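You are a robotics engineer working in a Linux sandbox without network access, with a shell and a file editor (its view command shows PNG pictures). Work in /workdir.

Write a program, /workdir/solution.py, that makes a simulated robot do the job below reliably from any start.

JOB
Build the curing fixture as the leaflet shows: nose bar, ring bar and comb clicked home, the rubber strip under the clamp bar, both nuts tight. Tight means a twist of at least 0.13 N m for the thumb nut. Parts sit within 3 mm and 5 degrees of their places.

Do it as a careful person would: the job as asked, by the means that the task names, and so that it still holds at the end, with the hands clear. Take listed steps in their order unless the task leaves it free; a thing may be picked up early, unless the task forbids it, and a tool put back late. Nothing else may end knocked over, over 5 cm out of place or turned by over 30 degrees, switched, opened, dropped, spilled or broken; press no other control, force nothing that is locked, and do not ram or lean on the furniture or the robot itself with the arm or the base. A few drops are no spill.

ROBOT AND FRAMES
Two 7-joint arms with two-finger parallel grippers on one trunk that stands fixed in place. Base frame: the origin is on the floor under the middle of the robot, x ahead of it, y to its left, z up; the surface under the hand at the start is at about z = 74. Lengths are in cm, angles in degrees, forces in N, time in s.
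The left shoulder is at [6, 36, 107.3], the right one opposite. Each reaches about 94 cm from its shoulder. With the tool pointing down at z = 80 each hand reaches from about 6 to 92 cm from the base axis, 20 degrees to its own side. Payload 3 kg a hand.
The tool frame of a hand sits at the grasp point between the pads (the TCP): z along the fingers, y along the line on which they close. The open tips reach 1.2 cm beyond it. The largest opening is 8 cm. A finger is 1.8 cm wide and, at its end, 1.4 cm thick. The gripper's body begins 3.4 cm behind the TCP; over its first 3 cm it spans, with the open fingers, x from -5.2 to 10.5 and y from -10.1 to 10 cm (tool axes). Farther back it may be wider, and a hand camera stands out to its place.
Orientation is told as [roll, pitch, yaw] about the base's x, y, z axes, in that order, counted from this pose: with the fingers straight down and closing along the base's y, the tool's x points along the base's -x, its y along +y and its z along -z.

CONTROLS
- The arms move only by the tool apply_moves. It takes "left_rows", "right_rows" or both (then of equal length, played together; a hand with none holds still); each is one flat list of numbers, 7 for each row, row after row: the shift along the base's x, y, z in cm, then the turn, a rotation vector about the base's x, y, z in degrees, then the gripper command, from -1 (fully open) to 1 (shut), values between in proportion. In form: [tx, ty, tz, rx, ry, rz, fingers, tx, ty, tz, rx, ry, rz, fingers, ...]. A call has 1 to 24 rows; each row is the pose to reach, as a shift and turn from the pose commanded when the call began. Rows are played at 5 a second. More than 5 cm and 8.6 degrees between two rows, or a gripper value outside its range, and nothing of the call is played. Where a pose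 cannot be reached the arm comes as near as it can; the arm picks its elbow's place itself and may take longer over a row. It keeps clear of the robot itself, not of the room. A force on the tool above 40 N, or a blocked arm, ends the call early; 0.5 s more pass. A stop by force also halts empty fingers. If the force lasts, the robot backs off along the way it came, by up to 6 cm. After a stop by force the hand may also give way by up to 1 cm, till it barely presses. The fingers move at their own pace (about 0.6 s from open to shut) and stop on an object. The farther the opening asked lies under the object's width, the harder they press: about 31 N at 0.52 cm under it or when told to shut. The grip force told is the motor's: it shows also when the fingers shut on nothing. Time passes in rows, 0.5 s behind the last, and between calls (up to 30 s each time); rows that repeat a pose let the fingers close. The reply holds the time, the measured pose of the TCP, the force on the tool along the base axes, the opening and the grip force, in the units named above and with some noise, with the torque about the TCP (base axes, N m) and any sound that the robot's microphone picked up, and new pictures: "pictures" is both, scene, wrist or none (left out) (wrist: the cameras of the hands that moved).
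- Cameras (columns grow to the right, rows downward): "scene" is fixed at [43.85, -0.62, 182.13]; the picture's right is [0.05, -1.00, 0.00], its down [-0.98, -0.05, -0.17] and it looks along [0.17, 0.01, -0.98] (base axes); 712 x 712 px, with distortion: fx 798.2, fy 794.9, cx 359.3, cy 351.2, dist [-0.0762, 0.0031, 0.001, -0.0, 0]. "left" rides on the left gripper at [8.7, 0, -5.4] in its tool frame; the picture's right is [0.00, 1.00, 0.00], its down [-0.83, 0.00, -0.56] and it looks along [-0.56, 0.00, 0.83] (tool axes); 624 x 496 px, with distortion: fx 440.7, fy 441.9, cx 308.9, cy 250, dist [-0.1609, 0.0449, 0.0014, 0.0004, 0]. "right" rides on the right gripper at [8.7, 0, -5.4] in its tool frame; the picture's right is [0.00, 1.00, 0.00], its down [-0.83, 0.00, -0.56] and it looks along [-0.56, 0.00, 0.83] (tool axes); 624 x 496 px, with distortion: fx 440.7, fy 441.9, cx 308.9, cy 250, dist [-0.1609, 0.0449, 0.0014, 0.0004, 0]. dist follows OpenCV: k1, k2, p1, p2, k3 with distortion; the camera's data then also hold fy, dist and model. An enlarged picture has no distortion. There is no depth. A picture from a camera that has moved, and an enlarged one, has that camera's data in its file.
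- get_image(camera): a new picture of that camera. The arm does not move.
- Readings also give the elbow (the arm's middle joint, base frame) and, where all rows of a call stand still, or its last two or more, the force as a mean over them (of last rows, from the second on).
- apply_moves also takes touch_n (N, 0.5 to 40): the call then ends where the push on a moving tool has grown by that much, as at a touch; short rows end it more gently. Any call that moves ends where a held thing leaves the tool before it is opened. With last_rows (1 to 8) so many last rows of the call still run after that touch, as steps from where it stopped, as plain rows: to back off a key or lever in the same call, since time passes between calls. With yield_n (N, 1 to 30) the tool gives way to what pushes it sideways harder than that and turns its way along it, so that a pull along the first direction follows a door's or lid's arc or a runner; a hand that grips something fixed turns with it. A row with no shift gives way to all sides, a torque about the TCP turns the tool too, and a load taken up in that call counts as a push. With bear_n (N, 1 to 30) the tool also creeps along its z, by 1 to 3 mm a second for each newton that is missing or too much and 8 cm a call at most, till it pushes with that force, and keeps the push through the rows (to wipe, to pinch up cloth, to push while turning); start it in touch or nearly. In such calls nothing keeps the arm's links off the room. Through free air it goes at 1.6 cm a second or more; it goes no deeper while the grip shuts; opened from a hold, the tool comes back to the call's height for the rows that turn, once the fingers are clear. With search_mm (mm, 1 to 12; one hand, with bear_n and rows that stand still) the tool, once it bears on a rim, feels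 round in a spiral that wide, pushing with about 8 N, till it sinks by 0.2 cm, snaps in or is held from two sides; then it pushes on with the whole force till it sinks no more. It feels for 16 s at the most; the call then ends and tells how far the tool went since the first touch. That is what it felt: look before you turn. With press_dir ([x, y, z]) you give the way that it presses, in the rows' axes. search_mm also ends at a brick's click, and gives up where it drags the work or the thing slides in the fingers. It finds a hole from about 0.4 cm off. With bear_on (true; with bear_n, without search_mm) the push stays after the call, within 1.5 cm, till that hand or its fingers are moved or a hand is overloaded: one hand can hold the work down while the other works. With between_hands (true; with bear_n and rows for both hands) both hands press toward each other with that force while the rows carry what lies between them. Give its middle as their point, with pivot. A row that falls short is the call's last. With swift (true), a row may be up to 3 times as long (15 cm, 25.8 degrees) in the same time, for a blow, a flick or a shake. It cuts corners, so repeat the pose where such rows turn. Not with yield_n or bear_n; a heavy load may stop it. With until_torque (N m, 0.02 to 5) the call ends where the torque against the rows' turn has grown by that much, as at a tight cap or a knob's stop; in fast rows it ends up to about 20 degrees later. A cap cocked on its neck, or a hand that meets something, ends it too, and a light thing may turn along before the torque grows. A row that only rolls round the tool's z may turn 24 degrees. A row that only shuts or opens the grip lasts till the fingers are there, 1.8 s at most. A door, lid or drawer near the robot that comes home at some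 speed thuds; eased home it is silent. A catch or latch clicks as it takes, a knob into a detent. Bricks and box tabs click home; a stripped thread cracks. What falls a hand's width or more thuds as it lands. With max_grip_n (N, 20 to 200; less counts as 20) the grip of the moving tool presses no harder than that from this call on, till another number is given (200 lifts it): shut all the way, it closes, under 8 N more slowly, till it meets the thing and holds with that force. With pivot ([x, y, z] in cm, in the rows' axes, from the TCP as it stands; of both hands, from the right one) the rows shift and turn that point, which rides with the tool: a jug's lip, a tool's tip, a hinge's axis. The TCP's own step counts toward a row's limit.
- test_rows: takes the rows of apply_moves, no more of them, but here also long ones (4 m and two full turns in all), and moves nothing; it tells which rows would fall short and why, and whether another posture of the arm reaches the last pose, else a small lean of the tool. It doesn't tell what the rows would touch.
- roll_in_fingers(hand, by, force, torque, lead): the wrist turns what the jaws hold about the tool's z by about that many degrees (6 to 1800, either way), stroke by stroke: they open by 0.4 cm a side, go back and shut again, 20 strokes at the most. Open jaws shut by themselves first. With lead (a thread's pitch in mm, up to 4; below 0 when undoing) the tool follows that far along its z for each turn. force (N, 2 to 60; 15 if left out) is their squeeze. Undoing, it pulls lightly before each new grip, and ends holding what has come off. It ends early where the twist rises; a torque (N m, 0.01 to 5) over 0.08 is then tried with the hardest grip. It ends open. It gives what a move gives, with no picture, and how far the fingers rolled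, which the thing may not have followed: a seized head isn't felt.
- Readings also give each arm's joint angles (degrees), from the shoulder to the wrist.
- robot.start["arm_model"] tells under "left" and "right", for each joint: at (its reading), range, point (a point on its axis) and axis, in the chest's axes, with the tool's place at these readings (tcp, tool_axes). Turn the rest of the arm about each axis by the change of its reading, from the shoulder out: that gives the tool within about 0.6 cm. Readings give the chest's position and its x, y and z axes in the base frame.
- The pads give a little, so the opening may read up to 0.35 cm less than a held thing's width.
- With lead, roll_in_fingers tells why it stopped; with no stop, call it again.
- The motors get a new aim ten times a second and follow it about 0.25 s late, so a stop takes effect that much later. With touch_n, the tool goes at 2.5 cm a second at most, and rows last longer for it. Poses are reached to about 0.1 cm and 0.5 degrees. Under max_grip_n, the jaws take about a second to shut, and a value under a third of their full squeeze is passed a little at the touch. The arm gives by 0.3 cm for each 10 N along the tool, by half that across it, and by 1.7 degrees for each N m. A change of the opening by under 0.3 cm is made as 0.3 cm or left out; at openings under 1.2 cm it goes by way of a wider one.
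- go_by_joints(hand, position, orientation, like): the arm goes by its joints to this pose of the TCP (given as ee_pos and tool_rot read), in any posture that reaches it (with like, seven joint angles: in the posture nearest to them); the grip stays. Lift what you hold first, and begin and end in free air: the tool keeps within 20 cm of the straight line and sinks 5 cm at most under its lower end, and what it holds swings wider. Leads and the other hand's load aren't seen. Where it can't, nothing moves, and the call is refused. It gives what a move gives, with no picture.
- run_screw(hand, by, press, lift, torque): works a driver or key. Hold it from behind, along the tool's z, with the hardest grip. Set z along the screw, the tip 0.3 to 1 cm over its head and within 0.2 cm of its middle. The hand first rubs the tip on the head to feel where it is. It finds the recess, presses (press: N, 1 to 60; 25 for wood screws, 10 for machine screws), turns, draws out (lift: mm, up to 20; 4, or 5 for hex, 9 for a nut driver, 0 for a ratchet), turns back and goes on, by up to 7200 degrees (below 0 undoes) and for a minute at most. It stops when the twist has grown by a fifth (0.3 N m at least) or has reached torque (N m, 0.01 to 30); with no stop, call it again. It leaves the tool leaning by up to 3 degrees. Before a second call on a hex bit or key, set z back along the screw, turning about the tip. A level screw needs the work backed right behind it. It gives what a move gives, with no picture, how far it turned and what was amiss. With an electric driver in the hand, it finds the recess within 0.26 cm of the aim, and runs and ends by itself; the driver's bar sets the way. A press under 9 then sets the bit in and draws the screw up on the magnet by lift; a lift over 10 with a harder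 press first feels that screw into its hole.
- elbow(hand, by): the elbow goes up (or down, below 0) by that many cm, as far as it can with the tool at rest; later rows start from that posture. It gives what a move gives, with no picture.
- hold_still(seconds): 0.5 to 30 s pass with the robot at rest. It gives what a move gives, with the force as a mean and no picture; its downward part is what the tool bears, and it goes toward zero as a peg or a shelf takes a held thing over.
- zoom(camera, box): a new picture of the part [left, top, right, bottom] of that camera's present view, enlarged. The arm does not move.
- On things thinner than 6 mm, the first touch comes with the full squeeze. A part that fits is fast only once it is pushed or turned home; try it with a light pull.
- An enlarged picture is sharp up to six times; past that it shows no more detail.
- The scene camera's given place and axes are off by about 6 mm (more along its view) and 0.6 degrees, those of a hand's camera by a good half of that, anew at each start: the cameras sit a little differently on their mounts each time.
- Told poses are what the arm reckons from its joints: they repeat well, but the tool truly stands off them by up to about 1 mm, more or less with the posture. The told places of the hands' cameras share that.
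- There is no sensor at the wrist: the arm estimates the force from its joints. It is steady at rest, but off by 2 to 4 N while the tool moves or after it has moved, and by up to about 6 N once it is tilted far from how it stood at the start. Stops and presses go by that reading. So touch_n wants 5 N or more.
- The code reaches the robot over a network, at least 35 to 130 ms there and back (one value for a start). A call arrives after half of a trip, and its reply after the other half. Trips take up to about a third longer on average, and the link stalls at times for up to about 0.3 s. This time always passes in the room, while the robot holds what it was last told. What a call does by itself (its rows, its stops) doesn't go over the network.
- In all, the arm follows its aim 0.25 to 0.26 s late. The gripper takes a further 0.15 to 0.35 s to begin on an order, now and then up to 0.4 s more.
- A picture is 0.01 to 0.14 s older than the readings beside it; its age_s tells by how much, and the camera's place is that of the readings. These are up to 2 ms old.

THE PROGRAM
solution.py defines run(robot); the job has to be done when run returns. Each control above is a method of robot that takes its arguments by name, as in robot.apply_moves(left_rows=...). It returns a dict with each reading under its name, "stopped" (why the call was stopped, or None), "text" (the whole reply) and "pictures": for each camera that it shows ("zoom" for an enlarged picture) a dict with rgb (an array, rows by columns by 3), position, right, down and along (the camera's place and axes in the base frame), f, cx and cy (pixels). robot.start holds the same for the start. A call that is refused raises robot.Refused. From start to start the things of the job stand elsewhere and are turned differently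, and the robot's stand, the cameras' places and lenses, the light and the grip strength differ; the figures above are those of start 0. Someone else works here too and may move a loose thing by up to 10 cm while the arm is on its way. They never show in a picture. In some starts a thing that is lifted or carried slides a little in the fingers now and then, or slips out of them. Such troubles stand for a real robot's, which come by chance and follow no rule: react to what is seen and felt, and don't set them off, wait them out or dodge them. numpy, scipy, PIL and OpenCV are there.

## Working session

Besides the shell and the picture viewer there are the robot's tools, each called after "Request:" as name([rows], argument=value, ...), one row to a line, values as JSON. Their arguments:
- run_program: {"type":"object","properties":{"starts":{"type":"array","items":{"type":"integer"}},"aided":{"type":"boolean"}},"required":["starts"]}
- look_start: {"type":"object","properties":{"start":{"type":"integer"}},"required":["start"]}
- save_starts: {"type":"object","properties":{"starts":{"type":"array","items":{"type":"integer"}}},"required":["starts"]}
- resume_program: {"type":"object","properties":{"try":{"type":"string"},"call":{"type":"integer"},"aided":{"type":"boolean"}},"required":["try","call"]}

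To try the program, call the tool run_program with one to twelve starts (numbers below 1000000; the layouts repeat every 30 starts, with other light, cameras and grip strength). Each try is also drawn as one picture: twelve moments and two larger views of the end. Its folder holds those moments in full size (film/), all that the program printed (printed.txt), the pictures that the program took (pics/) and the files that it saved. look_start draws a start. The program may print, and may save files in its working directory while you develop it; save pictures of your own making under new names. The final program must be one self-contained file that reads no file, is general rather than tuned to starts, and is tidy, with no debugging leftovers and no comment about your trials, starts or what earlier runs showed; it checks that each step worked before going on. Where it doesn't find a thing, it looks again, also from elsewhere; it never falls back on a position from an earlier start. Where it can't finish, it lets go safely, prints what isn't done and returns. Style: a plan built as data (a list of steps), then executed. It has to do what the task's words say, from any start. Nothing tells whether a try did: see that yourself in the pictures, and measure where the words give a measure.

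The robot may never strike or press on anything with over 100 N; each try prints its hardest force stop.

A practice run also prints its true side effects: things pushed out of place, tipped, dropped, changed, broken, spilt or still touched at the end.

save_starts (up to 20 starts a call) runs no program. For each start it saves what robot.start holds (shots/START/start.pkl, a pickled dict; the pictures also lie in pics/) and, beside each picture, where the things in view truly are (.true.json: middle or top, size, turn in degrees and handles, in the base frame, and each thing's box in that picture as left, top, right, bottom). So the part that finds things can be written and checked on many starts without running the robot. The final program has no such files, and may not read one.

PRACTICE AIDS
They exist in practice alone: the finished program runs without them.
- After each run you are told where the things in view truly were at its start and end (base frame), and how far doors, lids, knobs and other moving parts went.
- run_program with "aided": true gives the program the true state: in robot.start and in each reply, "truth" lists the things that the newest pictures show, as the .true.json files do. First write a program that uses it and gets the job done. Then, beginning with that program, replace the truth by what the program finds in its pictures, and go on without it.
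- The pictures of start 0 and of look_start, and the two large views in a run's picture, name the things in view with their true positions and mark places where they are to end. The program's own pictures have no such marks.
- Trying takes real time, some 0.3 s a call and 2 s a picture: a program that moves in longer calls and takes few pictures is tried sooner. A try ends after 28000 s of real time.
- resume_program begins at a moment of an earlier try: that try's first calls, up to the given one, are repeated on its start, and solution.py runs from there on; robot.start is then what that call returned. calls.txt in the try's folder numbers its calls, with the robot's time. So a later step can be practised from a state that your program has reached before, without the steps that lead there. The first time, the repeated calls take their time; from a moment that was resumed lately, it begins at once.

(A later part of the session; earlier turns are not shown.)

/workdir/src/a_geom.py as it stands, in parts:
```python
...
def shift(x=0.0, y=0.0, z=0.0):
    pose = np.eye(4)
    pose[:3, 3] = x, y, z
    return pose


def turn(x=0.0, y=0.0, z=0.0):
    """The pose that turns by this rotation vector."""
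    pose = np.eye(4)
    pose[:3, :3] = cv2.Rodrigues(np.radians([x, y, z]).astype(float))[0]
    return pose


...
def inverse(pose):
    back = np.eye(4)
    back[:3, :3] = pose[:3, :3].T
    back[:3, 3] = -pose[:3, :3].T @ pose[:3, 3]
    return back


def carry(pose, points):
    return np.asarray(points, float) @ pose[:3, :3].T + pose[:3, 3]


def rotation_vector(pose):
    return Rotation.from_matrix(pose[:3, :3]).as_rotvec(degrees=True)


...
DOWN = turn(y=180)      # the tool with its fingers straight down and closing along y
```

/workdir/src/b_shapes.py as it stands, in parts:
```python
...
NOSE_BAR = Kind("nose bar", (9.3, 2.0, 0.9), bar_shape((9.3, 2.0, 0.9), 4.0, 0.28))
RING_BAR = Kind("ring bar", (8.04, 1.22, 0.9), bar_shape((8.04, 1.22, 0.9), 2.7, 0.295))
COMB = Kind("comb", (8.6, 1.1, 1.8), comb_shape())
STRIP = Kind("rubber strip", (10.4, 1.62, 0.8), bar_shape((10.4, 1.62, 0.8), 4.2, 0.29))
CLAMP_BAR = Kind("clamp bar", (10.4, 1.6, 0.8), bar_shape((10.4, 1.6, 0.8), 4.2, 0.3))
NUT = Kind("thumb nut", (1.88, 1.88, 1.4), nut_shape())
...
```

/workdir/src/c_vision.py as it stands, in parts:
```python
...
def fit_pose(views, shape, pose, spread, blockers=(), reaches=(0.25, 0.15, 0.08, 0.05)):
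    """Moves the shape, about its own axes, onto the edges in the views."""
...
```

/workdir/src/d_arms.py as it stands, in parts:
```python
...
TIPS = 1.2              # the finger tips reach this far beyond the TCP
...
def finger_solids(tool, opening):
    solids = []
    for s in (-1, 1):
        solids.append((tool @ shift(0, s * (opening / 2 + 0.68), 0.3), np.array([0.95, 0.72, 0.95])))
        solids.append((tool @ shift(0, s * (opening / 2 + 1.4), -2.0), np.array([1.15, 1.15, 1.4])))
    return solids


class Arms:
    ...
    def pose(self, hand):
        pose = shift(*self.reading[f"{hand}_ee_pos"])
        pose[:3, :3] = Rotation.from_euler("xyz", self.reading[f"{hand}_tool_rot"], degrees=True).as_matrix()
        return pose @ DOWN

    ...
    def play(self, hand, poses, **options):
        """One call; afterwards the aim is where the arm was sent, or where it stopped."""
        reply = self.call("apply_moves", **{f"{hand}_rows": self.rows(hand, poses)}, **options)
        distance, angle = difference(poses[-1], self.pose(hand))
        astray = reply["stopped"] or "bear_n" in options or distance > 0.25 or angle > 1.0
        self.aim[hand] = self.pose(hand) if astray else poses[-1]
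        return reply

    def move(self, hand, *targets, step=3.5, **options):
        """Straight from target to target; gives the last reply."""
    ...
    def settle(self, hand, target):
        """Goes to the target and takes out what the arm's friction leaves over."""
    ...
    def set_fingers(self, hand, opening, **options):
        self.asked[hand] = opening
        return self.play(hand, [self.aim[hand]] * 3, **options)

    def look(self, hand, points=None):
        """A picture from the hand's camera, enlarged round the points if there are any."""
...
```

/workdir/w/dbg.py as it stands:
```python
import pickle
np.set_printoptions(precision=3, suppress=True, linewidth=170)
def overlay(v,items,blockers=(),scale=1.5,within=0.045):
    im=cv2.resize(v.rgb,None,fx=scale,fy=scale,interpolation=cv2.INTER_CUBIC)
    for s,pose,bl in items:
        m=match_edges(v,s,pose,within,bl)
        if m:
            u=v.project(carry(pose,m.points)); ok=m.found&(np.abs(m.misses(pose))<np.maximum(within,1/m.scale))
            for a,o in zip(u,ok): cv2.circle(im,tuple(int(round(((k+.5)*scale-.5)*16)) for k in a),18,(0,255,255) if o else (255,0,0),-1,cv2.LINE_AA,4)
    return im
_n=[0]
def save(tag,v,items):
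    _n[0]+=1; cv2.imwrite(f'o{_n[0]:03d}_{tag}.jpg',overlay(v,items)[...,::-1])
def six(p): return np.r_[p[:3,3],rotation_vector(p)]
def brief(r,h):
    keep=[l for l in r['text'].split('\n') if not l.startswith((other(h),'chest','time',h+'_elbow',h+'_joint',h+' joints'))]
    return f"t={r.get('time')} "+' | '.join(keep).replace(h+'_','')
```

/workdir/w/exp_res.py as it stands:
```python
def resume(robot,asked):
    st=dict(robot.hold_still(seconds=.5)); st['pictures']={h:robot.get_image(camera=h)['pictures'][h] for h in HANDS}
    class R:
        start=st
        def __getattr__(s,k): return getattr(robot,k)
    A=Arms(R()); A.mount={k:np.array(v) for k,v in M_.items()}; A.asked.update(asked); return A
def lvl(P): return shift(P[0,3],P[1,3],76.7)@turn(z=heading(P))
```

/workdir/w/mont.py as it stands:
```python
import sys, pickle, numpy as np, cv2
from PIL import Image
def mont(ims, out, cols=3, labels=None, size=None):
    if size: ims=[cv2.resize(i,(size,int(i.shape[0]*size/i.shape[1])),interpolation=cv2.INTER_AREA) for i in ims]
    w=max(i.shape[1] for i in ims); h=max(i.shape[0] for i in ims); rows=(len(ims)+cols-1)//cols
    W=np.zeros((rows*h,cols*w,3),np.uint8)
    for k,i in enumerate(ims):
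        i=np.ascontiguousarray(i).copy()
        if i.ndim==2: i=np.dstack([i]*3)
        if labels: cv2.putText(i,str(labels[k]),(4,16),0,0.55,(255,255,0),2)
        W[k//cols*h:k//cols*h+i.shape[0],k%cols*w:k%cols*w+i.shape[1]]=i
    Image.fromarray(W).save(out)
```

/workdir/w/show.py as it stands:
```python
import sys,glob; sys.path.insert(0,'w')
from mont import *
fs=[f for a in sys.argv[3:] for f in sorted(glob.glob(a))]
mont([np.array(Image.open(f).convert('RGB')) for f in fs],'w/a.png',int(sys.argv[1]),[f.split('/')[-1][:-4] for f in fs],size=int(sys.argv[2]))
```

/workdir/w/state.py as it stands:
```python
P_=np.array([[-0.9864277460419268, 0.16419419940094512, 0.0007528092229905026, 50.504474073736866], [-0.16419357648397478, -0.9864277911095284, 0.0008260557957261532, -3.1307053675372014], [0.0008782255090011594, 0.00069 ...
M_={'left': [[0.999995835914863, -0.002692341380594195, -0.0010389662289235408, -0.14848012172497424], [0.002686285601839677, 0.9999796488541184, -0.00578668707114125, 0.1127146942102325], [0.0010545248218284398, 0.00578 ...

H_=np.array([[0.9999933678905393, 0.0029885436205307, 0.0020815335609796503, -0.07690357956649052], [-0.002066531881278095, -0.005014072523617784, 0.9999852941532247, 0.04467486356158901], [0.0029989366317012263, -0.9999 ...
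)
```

Request:
resume_program(try="010_start1", call=196)

```text
start 1: the program ran to its end; ended at 408 s after 11 calls; force stops 0; side effects: none; picture: runs/011_start1/film.png
truly, at the start (base frame, cm): fixture plate middle [50.5, -3.4, 76.6], turned -170.0 degrees; rubber strip middle [55.1, 11.7, 74.4], turned -110.0 degrees; clamp bar middle [62.2, 30.1, 74.4], turned -60.0 degrees; slotted nose bar middle [40.4, -17.4, 74.4], turned 145.0 degrees; brass ring bar middle [66.8, 21.8, 74.4], turned -177.0 degrees; cord comb middle [57.5, -23.4, 74.5], turned -135.0 degrees; thumb nut middle [64.2, 4.0, 74.7], turned -137.0 degrees; thumb nut middle [62.4, -0.4, 74.7], turned 53.0 degrees; blue connector middle [59.0, 43.0, 77.2], turned -90.0 degrees; beige connector middle [59.0, 46.2, 77.2], turned -90.0 degrees; blue connector middle [59.0, 49.4, 77.2], turned -90.0 degrees; teal connector middle [59.0, 52.6, 77.2], turned -90.0 degrees; connector rack middle [59.0, 51.0, 74.8], turned -90.0 degrees; beige connector middle [59.0, 55.8, 77.2], turned -90.0 degrees; holder knob middle [68.5, 55.0, 75.4], turned -90.0 degrees; leaflet middle [85.1, -1.2, 87.3], turned -84.0 degrees
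truly, at the end (base frame, cm): fixture plate middle [50.3, -3.5, 76.6], turned -170.0 degrees; rubber strip middle [49.4, 1.2, 77.1], turned -170.0 degrees; clamp bar middle [49.4, 1.2, 77.9], turned 10.0 degrees; slotted nose bar middle [51.1, -8.2, 77.2], turned -170.0 degrees; brass ring bar middle [50.6, -5.0, 77.2], turned -170.0 degrees; cord comb middle [50.0, -2.1, 77.7], turned -170.0 degrees; thumb nut middle [64.2, 4.0, 74.7], turned -137.0 degrees; thumb nut middle [45.3, 0.4, 79.0], turned 44.0 degrees; blue connector middle [59.0, 43.0, 77.2], turned -90.0 degrees; beige connector middle [59.0, 46.2, 77.2], turned -90.0 degrees; blue connector middle [59.0, 49.4, 77.2], turned -90.0 degrees; teal connector middle [59.0, 52.6, 77.2], turned -90.0 degrees; connector rack middle [59.0, 51.0, 74.8], turned -90.0 degrees; beige connector middle [59.0, 55.8, 77.2], turned -90.0 degrees; teal connector middle [59.0, 59.0, 77.2], turned -90.0 degrees; holder knob middle [68.5, 55.0, 75.4], turned -90.0 degrees
mean force: [0.1, 2.24, -0.51]
right_wrist_torque: [-0.35, 0.07, 0.09]
right_width: 2.92
right_grasp_force: 0.1
right_joint angles: [40.1, 26.2, 2.5, 128.6, -2.1, 26.0, 26.0]
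right_elbow: [22.11, -22.01, 132.0]
chest position: [-0.01, 0.02, 107.28]
chest axes: [[1.0, 0.0, 0.0], [0.0, 1.0, 0.0], [0.0, 0.0, 1.0]]
fingers rolled: 720.0
strokes: 6
{'stopped': None, 'time': 341.0, 'fingers rolled': 720.0, 'strokes': 6}
plate [0.195 0.066 0.02  0.001 0.012 0.935]
nut [ 4.203 -4.714  2.496  0.358  0.275 -0.   ]
time: 392.6
left_ee_pos: [44.98, 41.96, 100.0]
left_tool_rot: [0.2, 0.1, 0.1]
left_force: [2.5, 0.1, 0.3]
left_mean force: [2.52, 0.16, 0.25]
left_wrist_torque: [-0.09, 0.38, -0.02]
left_width: 2.07
left_grasp_force: 0.1
left_joint angles: [33.3, -27.9, -42.2, 151.3, -23.6, 52.6, 9.5]
left_elbow: [1.18, 45.79, 138.11]
right_ee_pos: [45.4, 0.42, 79.87]
right_tool_rot: [-0.3, 1.4, 18.1]
right_force: [1.3, 0.7, -0.2]
right_mean force: [1.26, 0.56, -0.24]
right_wrist_torque: [-0.28, 0.17, 0.02]
right_width: 2.92
right_grasp_force: 0.0
right_joint angles: [39.9, 26.4, 2.6, 128.2, -1.9, 26.8, 25.8]
right_elbow: [22.2, -22.01, 131.9]
chest position: [-0.01, 0.02, 107.28]
chest axes: [[1.0, 0.0, 0.0], [0.0, 1.0, 0.0], [0.0, 0.0, 1.0]]
fingers rolled: 720.0
strokes: 6
{'stopped': None, 'time': 392.6, 'fingers rolled': 720.0, 'strokes': 6}
plate [ 0.083  0.107  0.014 -0.014 -0.    -0.864]
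nut [ 4.199 -4.696  2.499 -0.057 -0.049  0.   ]
time: 407.8
left_ee_pos: [44.99, 41.95, 100.0]
left_tool_rot: [0.2, 0.1, 0.1]
left_force: [3.3, 0.9, -1.3]
left_mean force: [3.33, 0.93, -1.34]
left_wrist_torque: [-0.16, 0.46, 0.02]
left_width: 2.07
left_grasp_force: 0.1
left_joint angles: [33.3, -27.9, -42.2, 151.3, -23.5, 52.6, 9.5]
left_elbow: [1.18, 45.79, 138.11]
right_ee_pos: [45.37, 0.44, 79.87]
right_tool_rot: [0.1, 1.3, 21.9]
right_force: [1.0, 1.6, -0.1]
right_mean force: [0.99, 1.57, -0.13]
right_wrist_torque: [-0.33, 0.19, -0.03]
right_width: 2.82
right_grasp_force: 0.1
right_joint angles: [38.2, 26.4, 4.2, 128.3, -2.8, 26.5, 22.6]
right_elbow: [22.5, -22.3, 131.91]
chest position: [-0.01, 0.02, 107.28]
chest axes: [[1.0, 0.0, 0.0], [0.0, 1.0, 0.0], [0.0, 0.0, 1.0]]
fingers rolled: 51.0
strokes: 2
stopped: the twist at the wrist rose to the torque asked for
{'stopped': 'the twist at the wrist rose to the torque asked for', 'time': 407.8, 'fingers rolled': 51.0, 'strokes': 2}
plate [ 0.112  0.156  0.012 -0.004 -0.001 -1.468]
nut [ 4.2   -4.701  2.552  0.122 -0.094  0.   ]
```

```bash
cd /workdir; grep -v '^left_\|^chest\|joint\|elbow' runs/011_start1/printed.txt | cut -c1-200; python w/show.py 4 480 'runs/011_start1/o*.jpg'; cat runs/011_start1/calls.txt | tail -14
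```

```text
time: 240.1
right_ee_pos: [45.5, 0.68, 80.26]
right_tool_rot: [-0.1, 0.1, 19.8]
right_force: [1.1, 1.9, 1.9]
right_mean force: [1.15, 1.92, 2.07]
right_wrist_torque: [-0.31, 0.18, 0.06]
right_width: 1.8
right_grasp_force: 36.2
time: 290.6
right_ee_pos: [45.42, 0.58, 80.11]
right_tool_rot: [0.0, 0.3, 19.2]
right_force: [-0.1, 1.1, 0.5]
right_mean force: [0.17, 0.72, 0.63]
right_wrist_torque: [-0.15, 0.14, 0.1]
right_width: 2.92
right_grasp_force: 0.0
fingers rolled: 720.0
strokes: 6
{'stopped': None, 'time': 290.6, 'fingers rolled': 720.0, 'strokes': 6}
plate [ 0.129  0.063  0.021 -0.006  0.009  1.266]
nut [ 4.201 -4.715  2.657  0.301  0.245  0.   ]
time: 341.0
right_ee_pos: [45.35, 0.49, 80.0]
right_tool_rot: [-0.1, 0.8, 18.2]
right_force: [0.3, 2.1, -0.5]
right_mean force: [0.1, 2.24, -0.51]
right_wrist_torque: [-0.35, 0.07, 0.09]
right_width: 2.92
right_grasp_force: 0.1
fingers rolled: 720.0
strokes: 6
{'stopped': None, 'time': 341.0, 'fingers rolled': 720.0, 'strokes': 6}
plate [0.195 0.066 0.02  0.001 0.012 0.935]
nut [ 4.203 -4.714  2.496  0.358  0.275 -0.   ]
time: 392.6
right_ee_pos: [45.4, 0.42, 79.87]
right_tool_rot: [-0.3, 1.4, 18.1]
right_force: [1.3, 0.7, -0.2]
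right_mean force: [1.26, 0.56, -0.24]
right_wrist_torque: [-0.28, 0.17, 0.02]
right_width: 2.92
right_grasp_force: 0.0
fingers rolled: 720.0
strokes: 6
{'stopped': None, 'time': 392.6, 'fingers rolled': 720.0, 'strokes': 6}
plate [ 0.083  0.107  0.014 -0.014 -0.    -0.864]
nut [ 4.199 -4.696  2.499 -0.057 -0.049  0.   ]
time: 407.8
right_ee_pos: [45.37, 0.44, 79.87]
right_tool_rot: [0.1, 1.3, 21.9]
right_force: [1.0, 1.6, -0.1]
right_mean force: [0.99, 1.57, -0.13]
right_wrist_torque: [-0.33, 0.19, -0.03]
right_width: 2.82
right_grasp_force: 0.1
fingers rolled: 51.0
strokes: 2
stopped: the twist at the wrist rose to the torque asked for
{'stopped': 'the twist at the wrist rose to the torque asked for', 'time': 407.8, 'fingers rolled': 51.0, 'strokes': 2}
plate [ 0.112  0.156  0.012 -0.004 -0.001 -1.468]
nut [ 4.2   -4.701  2.552  0.122 -0.094  0.   ]
194 235.8 s apply_moves
195 236.6 s apply_moves
196 239.0 s apply_moves
197 240.1 s hold_still
198 240.2 s get_image
199 240.3 s get_image
200 290.6 s roll_in_fingers
201 290.6 s get_image
202 341.0 s roll_in_fingers
203 341.1 s get_image
204 392.6 s roll_in_fingers
205 392.6 s get_image
206 407.8 s roll_in_fingers
207 407.9 s get_image
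```

View /workdir/w/a.png

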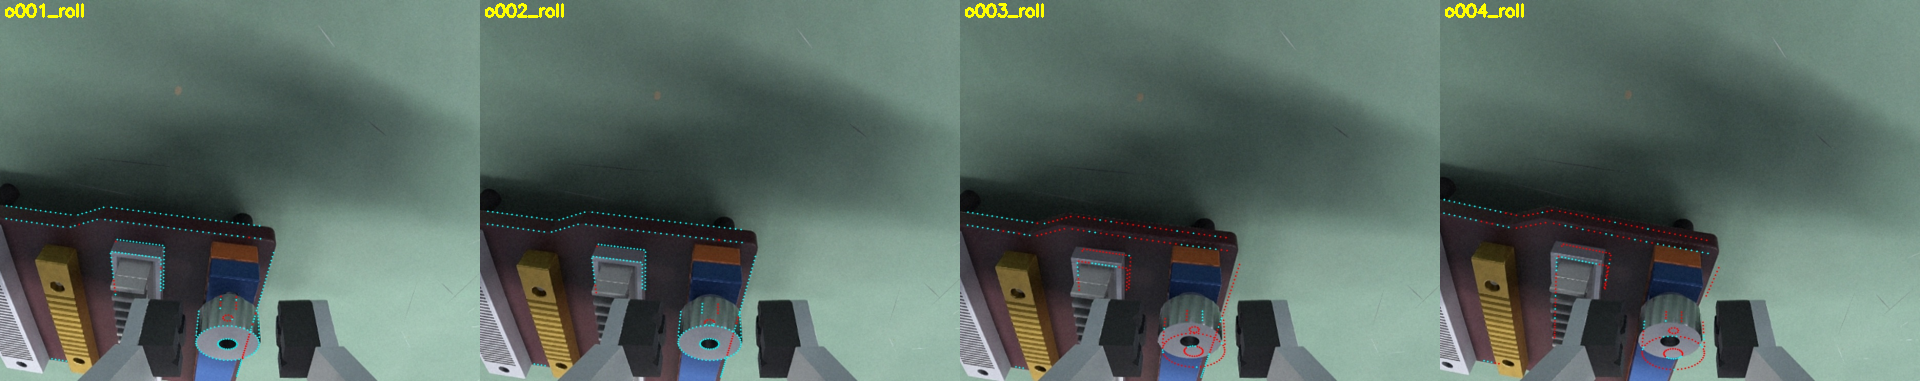

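```bash
cd /workdir; cat > w/exp6.py <<'EOF'
def run(robot):
    A=resume(robot,{'right':2.8}); h='right'
    print(brief(A.reading,h))
    print(brief(A.set_fingers(h,0),h))
    T=A.aim[h]
    for k in range(1,22):
        a=2*k if k<11 else 20+4*(k-10)
        r=A.play(h,[T@turn(z=a)]*3); A.aim[h]=T@turn(z=a); print(a,r['right_tool_rot'],r['right_wrist_torque'],r.get('right_mean force'),r.get('heard'),r['stopped'])
        if k%5==0: A.look(h)
    print(brief(A.set_fingers(h,2.8),h)); A.move(h,shift(z=6)@A.aim[h]); A.look(h)
EOF
cat src/a_geom.py src/b_shapes.py src/c_vision.py src/d_arms.py w/dbg.py w/exp_common.py w/state.py w/exp_res.py w/exp6.py > solution.py
```

```text
(no output)
```

Request:
resume_program(try="011_start1", call=207)

```text
start 1: the program ran to its end; ended at 439 s after 32 calls; force stops 0; side effects: none; picture: runs/012_start1/film.png
truly, at the start (base frame, cm): fixture plate middle [50.5, -3.4, 76.6], turned -170.0 degrees; rubber strip middle [55.1, 11.7, 74.4], turned -110.0 degrees; clamp bar middle [62.2, 30.1, 74.4], turned -60.0 degrees; slotted nose bar middle [40.4, -17.4, 74.4], turned 145.0 degrees; brass ring bar middle [66.8, 21.8, 74.4], turned -177.0 degrees; cord comb middle [57.5, -23.4, 74.5], turned -135.0 degrees; thumb nut middle [64.2, 4.0, 74.7], turned -137.0 degrees; thumb nut middle [62.4, -0.4, 74.7], turned 53.0 degrees; blue connector middle [59.0, 43.0, 77.2], turned -90.0 degrees; beige connector middle [59.0, 46.2, 77.2], turned -90.0 degrees; blue connector middle [59.0, 49.4, 77.2], turned -90.0 degrees; teal connector middle [59.0, 52.6, 77.2], turned -90.0 degrees; connector rack middle [59.0, 51.0, 74.8], turned -90.0 degrees; beige connector middle [59.0, 55.8, 77.2], turned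 -90.0 degrees; holder knob middle [68.5, 55.0, 75.4], turned -90.0 degrees; leaflet middle [85.1, -1.2, 87.3], turned -84.0 degrees
truly, at the end (base frame, cm): fixture plate middle [47.2, -5.5, 76.6], turned 155.0 degrees; rubber strip middle [49.2, -1.3, 77.1], turned 155.0 degrees; clamp bar middle [49.2, -1.2, 77.9], turned -25.0 degrees; slotted nose bar middle [45.2, -9.9, 77.2], turned 155.0 degrees; brass ring bar middle [46.6, -7.0, 77.2], turned 155.0 degrees; cord comb middle [47.8, -4.3, 77.7], turned 155.0 degrees; thumb nut middle [64.2, 4.0, 74.7], turned -137.0 degrees; thumb nut middle [45.4, 0.5, 79.0], turned -17.0 degrees; blue connector middle [59.0, 43.0, 77.2], turned -90.0 degrees; beige connector middle [59.0, 46.2, 77.2], turned -90.0 degrees; blue connector middle [59.0, 49.4, 77.2], turned -90.0 degrees; teal connector middle [59.0, 52.6, 77.2], turned -90.0 degrees; connector rack middle [59.0, 51.0, 74.8], turned -90.0 degrees; beige connector middle [59.0, 55.8, 77.2], turned -90.0 degrees; teal connector middle [59.0, 59.0, 77.2], turned -90.0 degrees; holder knob middle [68.5, 55.0, 75.4], turned -90.0 degrees
t=409.0 ee_pos: [45.39, 0.45, 79.88] | tool_rot: [0.1, 1.3, 21.9] | force: [1.0, 1.6, 0.0] | mean force: [1.04, 1.56, -0.09] | wrist_torque: [-0.34, 0.19, -0.04] | width: 2.82 | grasp_force: 0.0
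t=410.7 ee_pos: [45.38, 0.46, 79.88] | tool_rot: [0.1, 1.3, 21.9] | force: [0.9, 1.9, 0.0] | mean force: [0.78, 1.64, 0.03] | wrist_torque: [-0.32, 0.21, -0.03] | width: 1.7 | grasp_force: 36.2
2 [0.1, 1.3, 19.9] [-0.35, 0.13, 0.06] [1.12, 1.62, 0.25] None None
4 [0.1, 1.3, 17.9] [-0.28, 0.16, 0.06] [1.37, 0.93, 0.42] None None
6 [0.1, 1.3, 16.1] [-0.24, 0.15, 0.02] [1.52, 0.54, -0.01] None None
8 [0.1, 1.3, 14.2] [-0.26, 0.17, 0.12] [1.12, 1.36, 0.19] None None
10 [0.1, 1.2, 12.2] [-0.24, 0.17, 0.12] [1.8, 1.59, 0.02] None None
12 [0.1, 1.2, 10.1] [-0.28, 0.14, 0.21] [0.73, 1.44, 0.39] None None
14 [0.1, 1.2, 8.3] [-0.3, 0.11, 0.16] [1.27, 1.73, -0.1] None None
16 [-0.2, 1.2, 6.0] [-0.13, 0.15, 0.09] [0.08, 1.51, -0.13] None None
18 [-0.2, 1.2, 4.1] [-0.24, 0.23, 0.15] [1.64, 1.9, 0.21] None None
20 [-0.2, 1.1, 2.2] [-0.36, 0.25, 0.16] [2.01, 2.03, -0.01] None None
24 [-0.2, 1.1, -1.8] [-0.34, 0.27, 0.25] [1.2, 1.67, 0.74] None None
28 [-0.4, 1.2, -6.2] [-0.38, 0.18, 0.16] [1.34, 2.91, 0.5] None None
32 [-0.4, 1.2, -10.0] [-0.46, 0.22, 0.15] [3.59, 2.54, 0.07] None None
36 [-0.4, 1.2, -14.1] [-0.36, 0.18, 0.2] [1.18, 3.06, -0.28] None None
40 [-0.6, 1.1, -17.9] [-0.42, 0.07, 0.1] [1.68, 3.29, -0.27] None None
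44 [-0.5, 1.1, -21.9] [-0.3, 0.21, 0.1] [1.05, 2.56, 0.91] None None
48 [-0.7, 0.9, -26.1] [-0.29, 0.01, 0.06] [-0.35, 3.21, 0.08] None None
52 [-0.6, 0.9, -30.1] [-0.34, 0.08, 0.19] [2.12, 2.85, -0.21] None None
56 [-0.8, 0.8, -33.9] [-0.44, 0.12, 0.23] [0.96, 3.56, -0.4] None None
60 [-0.7, 0.8, -38.0] [-0.55, 0.05, 0.22] [2.14, 3.62, -0.31] None None
64 [-0.8, 0.6, -41.7] [-0.56, 0.15, 0.16] [1.54, 3.63, -0.18] None None
t=437.5 ee_pos: [45.38, 0.38, 79.88] | tool_rot: [-0.8, 0.6, -42.2] | force: [0.2, 3.6, -0.7] | mean force: [0.59, 3.85, -0.74] | wrist_torque: [-0.57, 0.2, 0.06] | width: 2.79 | grasp_force: 0.0
```

```bash
cd /workdir; cat > w/exp7.py <<'EOF'
def run(robot):
    A=resume(robot,{'right':2.8,'left':2.9}); h='left'; g='right'
    P=shift(50.3,-3.5,76.7)@turn(z=-170.0); built=[(NOSE_BAR,shift(0,4.8,.52)),(RING_BAR,shift(0,1.6,.52)),(COMB,shift(0,-1.4,.9)),(STRIP,shift(0,-4.7,.4)),(CLAMP_BAR,shift(0,-4.7,1.2))]
    N=A.pose(g)[:3,3].copy()
    A.move(g,shift(z=7)@A.aim[g])
    tip=carry(P,(-4,4.8,.97)); d=tip-N; hd=np.degrees(np.arctan2(d[1],d[0]))
    HP=shift(*tip)@turn(z=hd+180)@turn(y=-30)@DOWN@shift(z=-TIPS)
    A.asked[g]=0
    A.move(g,shift(z=8)@HP,shift(z=1.2)@HP); print(brief(A.reading,g))
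    G=shift(N[0],N[1],78.3+.45+TIPS)@turn(z=hd+15)@DOWN
    r=A.move(h,shift(y=12,z=10)@G,shift(z=4)@G); print(brief(r,h))
    v=A.look(h); n=fit_pose([v],NUT.shape,shift(N[0],N[1],79.0),[.3,.3,.03,.1,.1,0],finger_solids(A.pose(h),2.9)); print('nut',six(n)); save('nut',v,[(NUT.shape,n,())])
    G=shift(n[0,3],n[1,3],G[2,3])@turn(z=hd+15)@DOWN
    r=A.move(g,shift(z=.3)@HP); r=A.play(g,[A.aim[g]]*6,bear_n=12,bear_on=True,press_dir=[0,0,-1]); print(brief(r,g))
    A.settle(h,G); print(brief(A.reading,h))
    def tq(n=6):
        rs=[robot.hold_still(seconds=.5) for _ in range(n)]; z=[r[h+'_wrist_torque'][2] for r in rs]; return round(np.mean(z),3),round(np.std(z),3)
    tot=0
    for stroke in range(5):
        print('free',tq()); print(brief(A.set_fingers(h,0),h),tq())
        for a in (1,2,4,7,10,15,20,25,30):
            r=A.play(h,[G@turn(z=a)]); A.aim[h]=G@turn(z=a); print(tot+a,r[h+'_tool_rot'],tq(4),r.get('heard'),r['stopped'])
        tot+=30
        A.set_fingers(h,2.8); print('open',tq(),brief(A.reading,g)); A.look(h); A.move(h,G)
    robot.get_image(camera='scene')
EOF
cat src/a_geom.py src/b_shapes.py src/c_vision.py src/d_arms.py w/dbg.py w/exp_common.py w/state.py w/exp_res.py w/exp7.py > solution.py
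```

```text
(no output)
```

Request:
resume_program(try="011_start1", call=207)

```text
start 1: the program ran to its end; ended at 774 s after 349 calls; force stops 0; side effects: cf nose is still touched; picture: runs/013_start1/film.png
truly, at the start (base frame, cm): fixture plate middle [50.5, -3.4, 76.6], turned -170.0 degrees; rubber strip middle [55.1, 11.7, 74.4], turned -110.0 degrees; clamp bar middle [62.2, 30.1, 74.4], turned -60.0 degrees; slotted nose bar middle [40.4, -17.4, 74.4], turned 145.0 degrees; brass ring bar middle [66.8, 21.8, 74.4], turned -177.0 degrees; cord comb middle [57.5, -23.4, 74.5], turned -135.0 degrees; thumb nut middle [64.2, 4.0, 74.7], turned -137.0 degrees; thumb nut middle [62.4, -0.4, 74.7], turned 53.0 degrees; blue connector middle [59.0, 43.0, 77.2], turned -90.0 degrees; beige connector middle [59.0, 46.2, 77.2], turned -90.0 degrees; blue connector middle [59.0, 49.4, 77.2], turned -90.0 degrees; teal connector middle [59.0, 52.6, 77.2], turned -90.0 degrees; connector rack middle [59.0, 51.0, 74.8], turned -90.0 degrees; beige connector middle [59.0, 55.8, 77.2], turned -90.0 degrees; holder knob middle [68.5, 55.0, 75.4], turned -90.0 degrees; leaflet middle [85.1, -1.2, 87.3], turned -84.0 degrees
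truly, at the end (base frame, cm): fixture plate middle [50.4, -3.4, 76.6], turned -170.0 degrees; rubber strip middle [49.5, 1.2, 77.1], turned -170.0 degrees; clamp bar middle [49.5, 1.2, 77.9], turned 10.0 degrees; slotted nose bar middle [51.2, -8.1, 77.2], turned -170.0 degrees; brass ring bar middle [50.7, -5.0, 77.2], turned -170.0 degrees; cord comb middle [50.1, -2.0, 77.7], turned -170.0 degrees; thumb nut middle [64.2, 4.0, 74.7], turned -137.0 degrees; thumb nut middle [45.4, 0.5, 79.0], turned -50.0 degrees; leaflet middle [85.1, -1.2, 87.3], turned -84.0 degrees; blue connector middle [59.0, 43.0, 77.2], turned -90.0 degrees
, 11.16] | still pressing with: 12 | wrist_torque: [-0.44, -0.1, 0.28] | width: 0.0 | grasp_force: 26.4
free (np.float64(0.035), np.float64(0.005))
t=642.6 ee_pos: [45.42, 0.45, 79.91] | tool_rot: [-0.2, 0.0, -24.4] | force: [2.4, 0.6, -0.3] | mean force: [3.09, 0.26, -0.58] | wrist_torque: [-0.11, 0.39, 0.05] | width: 1.8 | grasp_force: 35.6 (np.float64(0.055), np.float64(0.005))
91 [-0.1, 0.0, -25.1] (np.float64(0.09), np.float64(0.007)) None None
92 [-0.1, 0.0, -25.9] (np.float64(0.055), np.float64(0.005)) None None
94 [-0.1, 0.0, -27.7] (np.float64(0.098), np.float64(0.008)) None None
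97 [-0.1, 0.0, -30.8] (np.float64(0.058), np.float64(0.015)) None None
100 [-0.1, 0.0, -33.9] (np.float64(0.112), np.float64(0.013)) None None
105 [-0.1, 0.0, -39.1] (np.float64(0.092), np.float64(0.008)) None None
110 [0.0, 0.0, -44.0] (np.float64(0.048), np.float64(0.018)) None None
115 [0.0, 0.0, -49.2] (np.float64(-0.032), np.float64(0.004)) None None
120 [0.0, 0.1, -54.4] (np.float64(0.008), np.float64(0.004)) None None
open (np.float64(0.068), np.float64(0.004)) t=696.2 ee_pos: [55.67, -7.89, 79.15] | tool_rot: [-0.1, -29.7, 140.8] | force: [-0.4, 4.1, 12.9] | mean force: [-0.39, 3.98, 12.9] | still pressing with: 12 | wrist_torque: [-0.41, -0.09, 0.26] | width: 0.0 | grasp_force: 26.5
free (np.float64(0.022), np.float64(0.004))
t=712.3 ee_pos: [45.42, 0.47, 79.9] | tool_rot: [-0.1, -0.1, -24.1] | force: [1.5, 0.1, -0.9] | mean force: [1.51, -0.13, -0.95] | wrist_torque: [-0.07, 0.2, 0.08] | width: 1.77 | grasp_force: 36.1 (np.float64(0.063), np.float64(0.017))
121 [-0.1, -0.1, -24.9] (np.float64(0.035), np.float64(0.015)) None None
122 [-0.1, -0.1, -25.8] (np.float64(0.04), np.float64(0.012)) None None
124 [-0.1, -0.1, -27.8] (np.float64(0.09), np.float64(0.017)) None None
127 [-0.1, -0.1, -30.9] (np.float64(0.048), np.float64(0.013)) None None
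130 [0.0, -0.2, -33.7] (np.float64(0.122), np.float64(0.008)) None None
135 [0.0, -0.2, -38.9] (np.float64(0.055), np.float64(0.018)) None None
140 [0.1, -0.1, -44.0] (np.float64(0.088), np.float64(0.051)) None None
145 [0.1, -0.2, -49.1] (np.float64(0.003), np.float64(0.031)) None None
150 [0.1, -0.1, -54.2] (np.float64(-0.012), np.float64(0.033)) None None
open (np.float64(-0.063), np.float64(0.005)) t=766.2 ee_pos: [55.68, -7.88, 79.15] | tool_rot: [0.0, -29.8, 140.7] | force: [-2.3, 2.6, 11.1] | mean force: [-2.3, 2.68, 11.11] | still pressing with: 12 | wrist_torque: [-0.4, -0.06, 0.27] | width: 0.0 | grasp_force: 26.3
```

```bash
cd /workdir; sed 's/np.float64//g' runs/013_start1/printed.txt | cut -c1-230 | head -48; ls runs/013_start1/pics; python w/show.py 4 480 'runs/013_start1/o*.jpg' 'runs/013_start1/pics/*left.png' 'runs/013_start1/pics/*scene.png' 'runs/013_start1/film/11*'
```

```text
t=414.7 ee_pos: [55.57, -7.93, 79.94] | tool_rot: [0.1, -30.0, 140.8] | force: [-2.6, 2.6, 1.3] | wrist_torque: [-0.38, -0.31, 0.15] | width: 0.0 | grasp_force: 26.1
t=417.9 ee_pos: [45.37, 0.41, 83.92] | tool_rot: [0.1, 0.1, -24.2] | force: [2.1, 0.5, 0.5] | wrist_torque: [-0.08, 0.33, 0.01] | width: 2.89 | grasp_force: 0.1
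nut [45.473  0.459 79.004 -0.003 -0.001  0.   ]
t=420.7 ee_pos: [55.6, -7.95, 79.15] | tool_rot: [0.0, -29.8, 140.7] | force: [-3.0, 2.2, 12.0] | mean force: [-2.75, 2.24, 11.53] | still pressing with: 12 | wrist_torque: [-0.45, -0.11, 0.22] | width: 0.0 | grasp_force: 26.2
t=424.6 ee_pos: [45.47, 0.46, 79.92] | tool_rot: [0.0, 0.0, -24.2] | force: [1.7, -1.2, 1.3] | wrist_torque: [0.07, 0.3, 0.02] | width: 2.89 | grasp_force: 0.0
free ((0.013), (0.005))
t=432.6 ee_pos: [45.43, 0.44, 79.94] | tool_rot: [0.0, 0.0, -24.2] | force: [1.3, -1.2, 1.3] | mean force: [1.51, -1.11, 1.23] | wrist_torque: [0.01, 0.29, 0.02] | width: 1.7 | grasp_force: 36.0 ((0.02), (0.006))
1 [0.0, 0.0, -25.2] ((0.075), (0.005)) None None
2 [0.0, 0.0, -26.2] ((0.075), (0.005)) None None
4 [0.0, 0.0, -28.1] ((0.01), (0.0)) None None
7 [0.0, 0.0, -31.1] ((0.015), (0.005)) None None
10 [0.0, 0.0, -34.4] ((0.01), (0.007)) None None
15 [0.0, 0.0, -39.3] ((0.042), (0.004)) None None
20 [0.0, 0.0, -44.2] ((0.025), (0.009)) None None
25 [0.0, 0.0, -49.3] ((-0.028), (0.004)) None None
30 [0.0, 0.0, -54.2] ((0.083), (0.011)) None None
open ((0.087), (0.005)) t=486.4 ee_pos: [55.63, -7.91, 79.15] | tool_rot: [0.0, -29.8, 140.7] | force: [-2.2, 3.4, 11.4] | mean force: [-2.09, 3.45, 11.41] | still pressing with: 12 | wrist_torque: [-0.45, -0.13, 0.23] | width: 0.
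free ((-0.025), (0.005))
t=502.6 ee_pos: [45.41, 0.46, 79.95] | tool_rot: [-0.1, -0.2, -24.3] | force: [1.2, 0.8, -0.3] | mean force: [1.16, 0.88, -0.26] | wrist_torque: [-0.11, 0.18, -0.02] | width: 1.8 | grasp_force: 36.3 ((-0.013), (0.005))
31 [-0.1, -0.2, -25.3] ((-0.073), (0.008)) None None
32 [-0.1, -0.2, -26.3] ((-0.032), (0.004)) None None
34 [-0.1, -0.3, -28.3] ((-0.068), (0.008)) None None
37 [-0.1, -0.3, -31.4] ((-0.115), (0.005)) None None
40 [-0.1, -0.2, -34.0] ((-0.115), (0.005)) None None
45 [-0.1, -0.2, -39.2] ((0.0), (0.0)) None None
50 [-0.1, -0.3, -44.1] ((-0.068), (0.008)) None None
55 [-0.1, -0.3, -49.2] ((-0.118), (0.008)) None None
60 [-0.1, -0.2, -54.2] ((0.018), (0.008)) None None
open ((0.023), (0.005)) t=556.3 ee_pos: [55.64, -7.91, 79.16] | tool_rot: [0.0, -29.8, 140.7] | force: [-1.7, 3.2, 11.2] | mean force: [-1.74, 3.26, 11.26] | still pressing with: 12 | wrist_torque: [-0.44, -0.13, 0.23] | width: 0.
free ((-0.09), (0.0))
t=572.5 ee_pos: [45.4, 0.47, 79.96] | tool_rot: [0.0, 0.1, -24.1] | force: [0.8, 0.0, -0.6] | mean force: [1.17, -0.24, -0.73] | wrist_torque: [0.02, 0.24, -0.09] | width: 1.77 | grasp_force: 36.0 ((-0.105), (0.015))
61 [0.0, 0.2, -25.2] ((-0.1), (0.012)) None None
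62 [0.0, 0.1, -26.1] ((-0.028), (0.008)) None None
64 [0.0, 0.1, -28.4] ((-0.065), (0.009)) None None
67 [0.0, 0.1, -31.1] ((-0.018), (0.008)) None None
70 [0.0, 0.1, -34.5] ((0.012), (0.004)) None None
75 [0.1, 0.2, -38.9] ((0.165), (0.011)) None None
80 [0.0, 0.1, -43.9] ((0.14), (0.012)) None None
85 [0.0, 0.1, -49.2] ((0.0), (0.01)) None None
90 [0.0, 0.1, -54.1] ((0.023), (0.019)) None None
open ((-0.035), (0.005)) t=626.2 ee_pos: [55.7, -7.89, 79.15] | tool_rot: [0.0, -29.8, 140.7] | force: [-1.8, 3.0, 11.2] | mean force: [-1.81, 3.02, 11.16] | still pressing with: 12 | wrist_torque: [-0.44, -0.1, 0.28] | width: 0.0
free ((0.035), (0.005))
t=642.6 ee_pos: [45.42, 0.45, 79.91] | tool_rot: [-0.2, 0.0, -24.4] | force: [2.4, 0.6, -0.3] | mean force: [3.09, 0.26, -0.58] | wrist_torque: [-0.11, 0.39, 0.05] | width: 1.8 | grasp_force: 35.6 ((0.055), (0.005))
91 [-0.1, 0.0, -25.1] ((0.09), (0.007)) None None
92 [-0.1, 0.0, -25.9] ((0.055), (0.005)) None None
94 [-0.1, 0.0, -27.7] ((0.098), (0.008)) None None
97 [-0.1, 0.0, -30.8] ((0.058), (0.015)) None None
100 [-0.1, 0.0, -33.9] ((0.112), (0.013)) None None
247_right.json
247_right.png
249_left.json
249_left.png
250_right.json
250_right.png
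254_left.json
254_left.png
329_left.json
329_left.png
399_left.json
399_left.png
468_left.json
468_left.png
537_left.json
537_left.png
606_left.json
606_left.png
608_scene.json
608_scene.png
```

View /workdir/w/a.png

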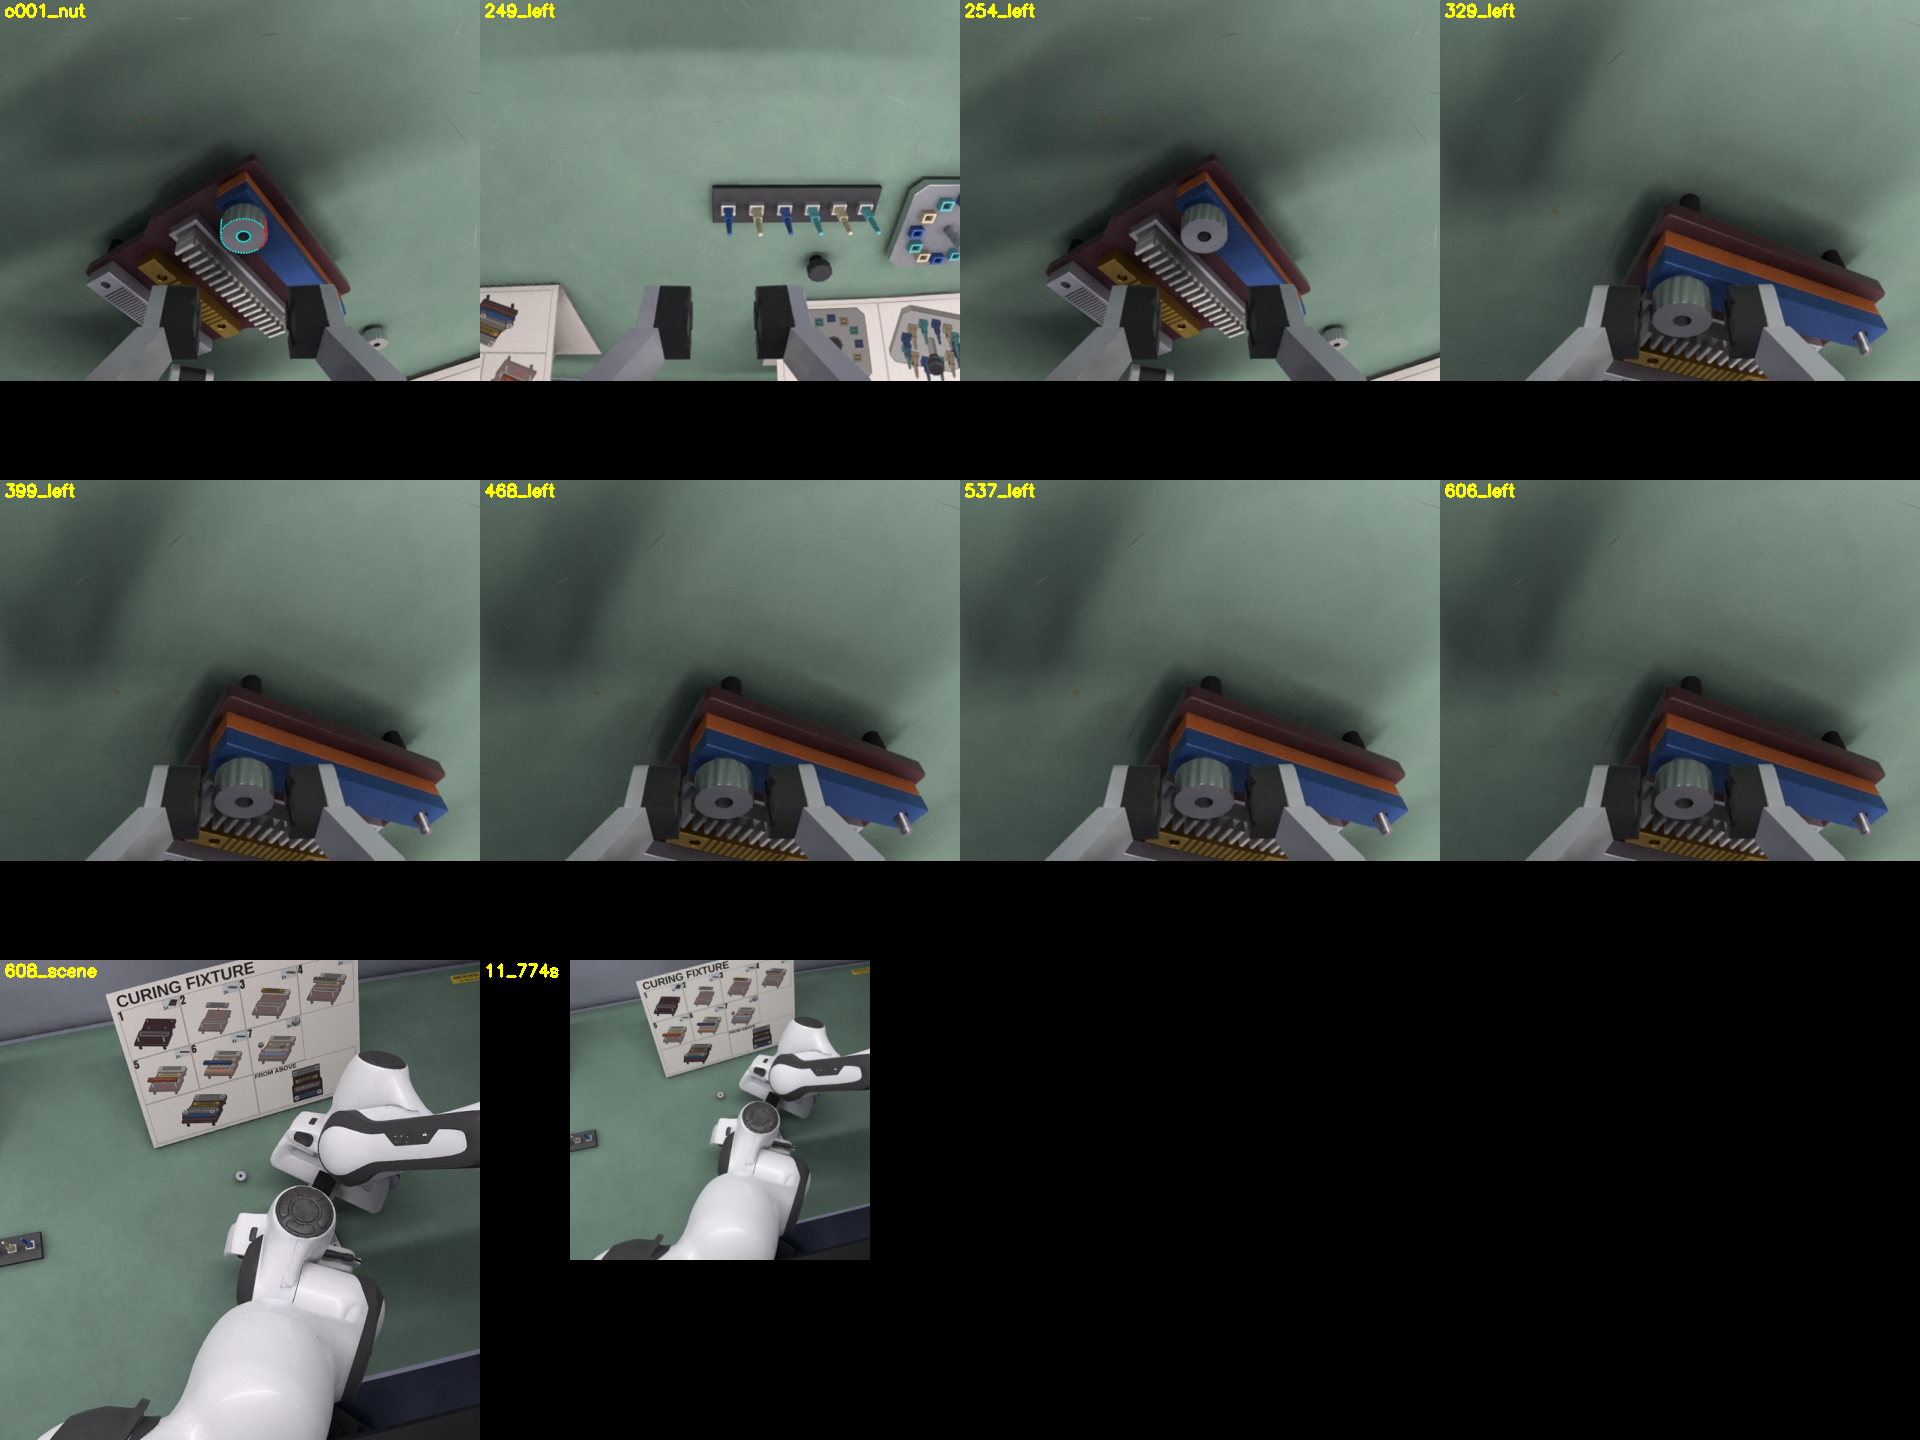

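```bash
cd /workdir; sed -n '207,226p' runs/013_start1/calls.txt; cat > w/exp8.py <<'EOF'
def run(robot):
    A=resume(robot,{'right':0,'left':2.9}); h='left'; g='right'
    G=A.aim[h]
    def yaws():
        r=robot.get_image(camera=h); return [(t['name'][:5],t['yaw'],t['centre']) for t in r['truth'] if t['name'] in('thumb nut','fixture plate') and t['centre'][2]>76]
    print(robot.get_image(camera=h)['truth'][0]); print(yaws())
    for tq in (.05,.08,.1,.13,.13,.16,.16,.2,.2,.25,.25,.3,.3,.4,.5,.7):
        r0=A.set_fingers(h,0)
        r=A.play(h,[G@turn(z=2*k) for k in range(1,16)],until_torque=tq)
        print(tq,'w',r0[h+'_width'],'rolled',round(rotation_vector(inverse(G)@A.pose(h))[2],1),'tz',r0[h+'_wrist_torque'][2],r[h+'_wrist_torque'][2],r[h+'_width'],r.get('heard'),(r['stopped'] or '')[:70],yaws())
        A.set_fingers(h,2.8); A.move(h,G)
EOF
cat src/a_geom.py src/b_shapes.py src/c_vision.py src/d_arms.py w/dbg.py w/exp_common.py w/state.py w/exp_res.py w/exp8.py > solution.py
```

```text
207 407.9 s get_image
208 409.0 s hold_still
209 409.1 s get_image
210 409.1 s get_image
211 410.1 s apply_moves
212 414.7 s apply_moves
213 417.9 s apply_moves
214 418.0 s get_image
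215 418.9 s apply_moves
216 420.7 s apply_moves
217 422.2 s apply_moves
218 423.0 s apply_moves
219 423.8 s apply_moves
220 424.6 s apply_moves
221 425.7 s hold_still
222 426.7 s hold_still
223 427.8 s hold_still
224 428.9 s hold_still
225 429.9 s hold_still
226 431.0 s hold_still
```

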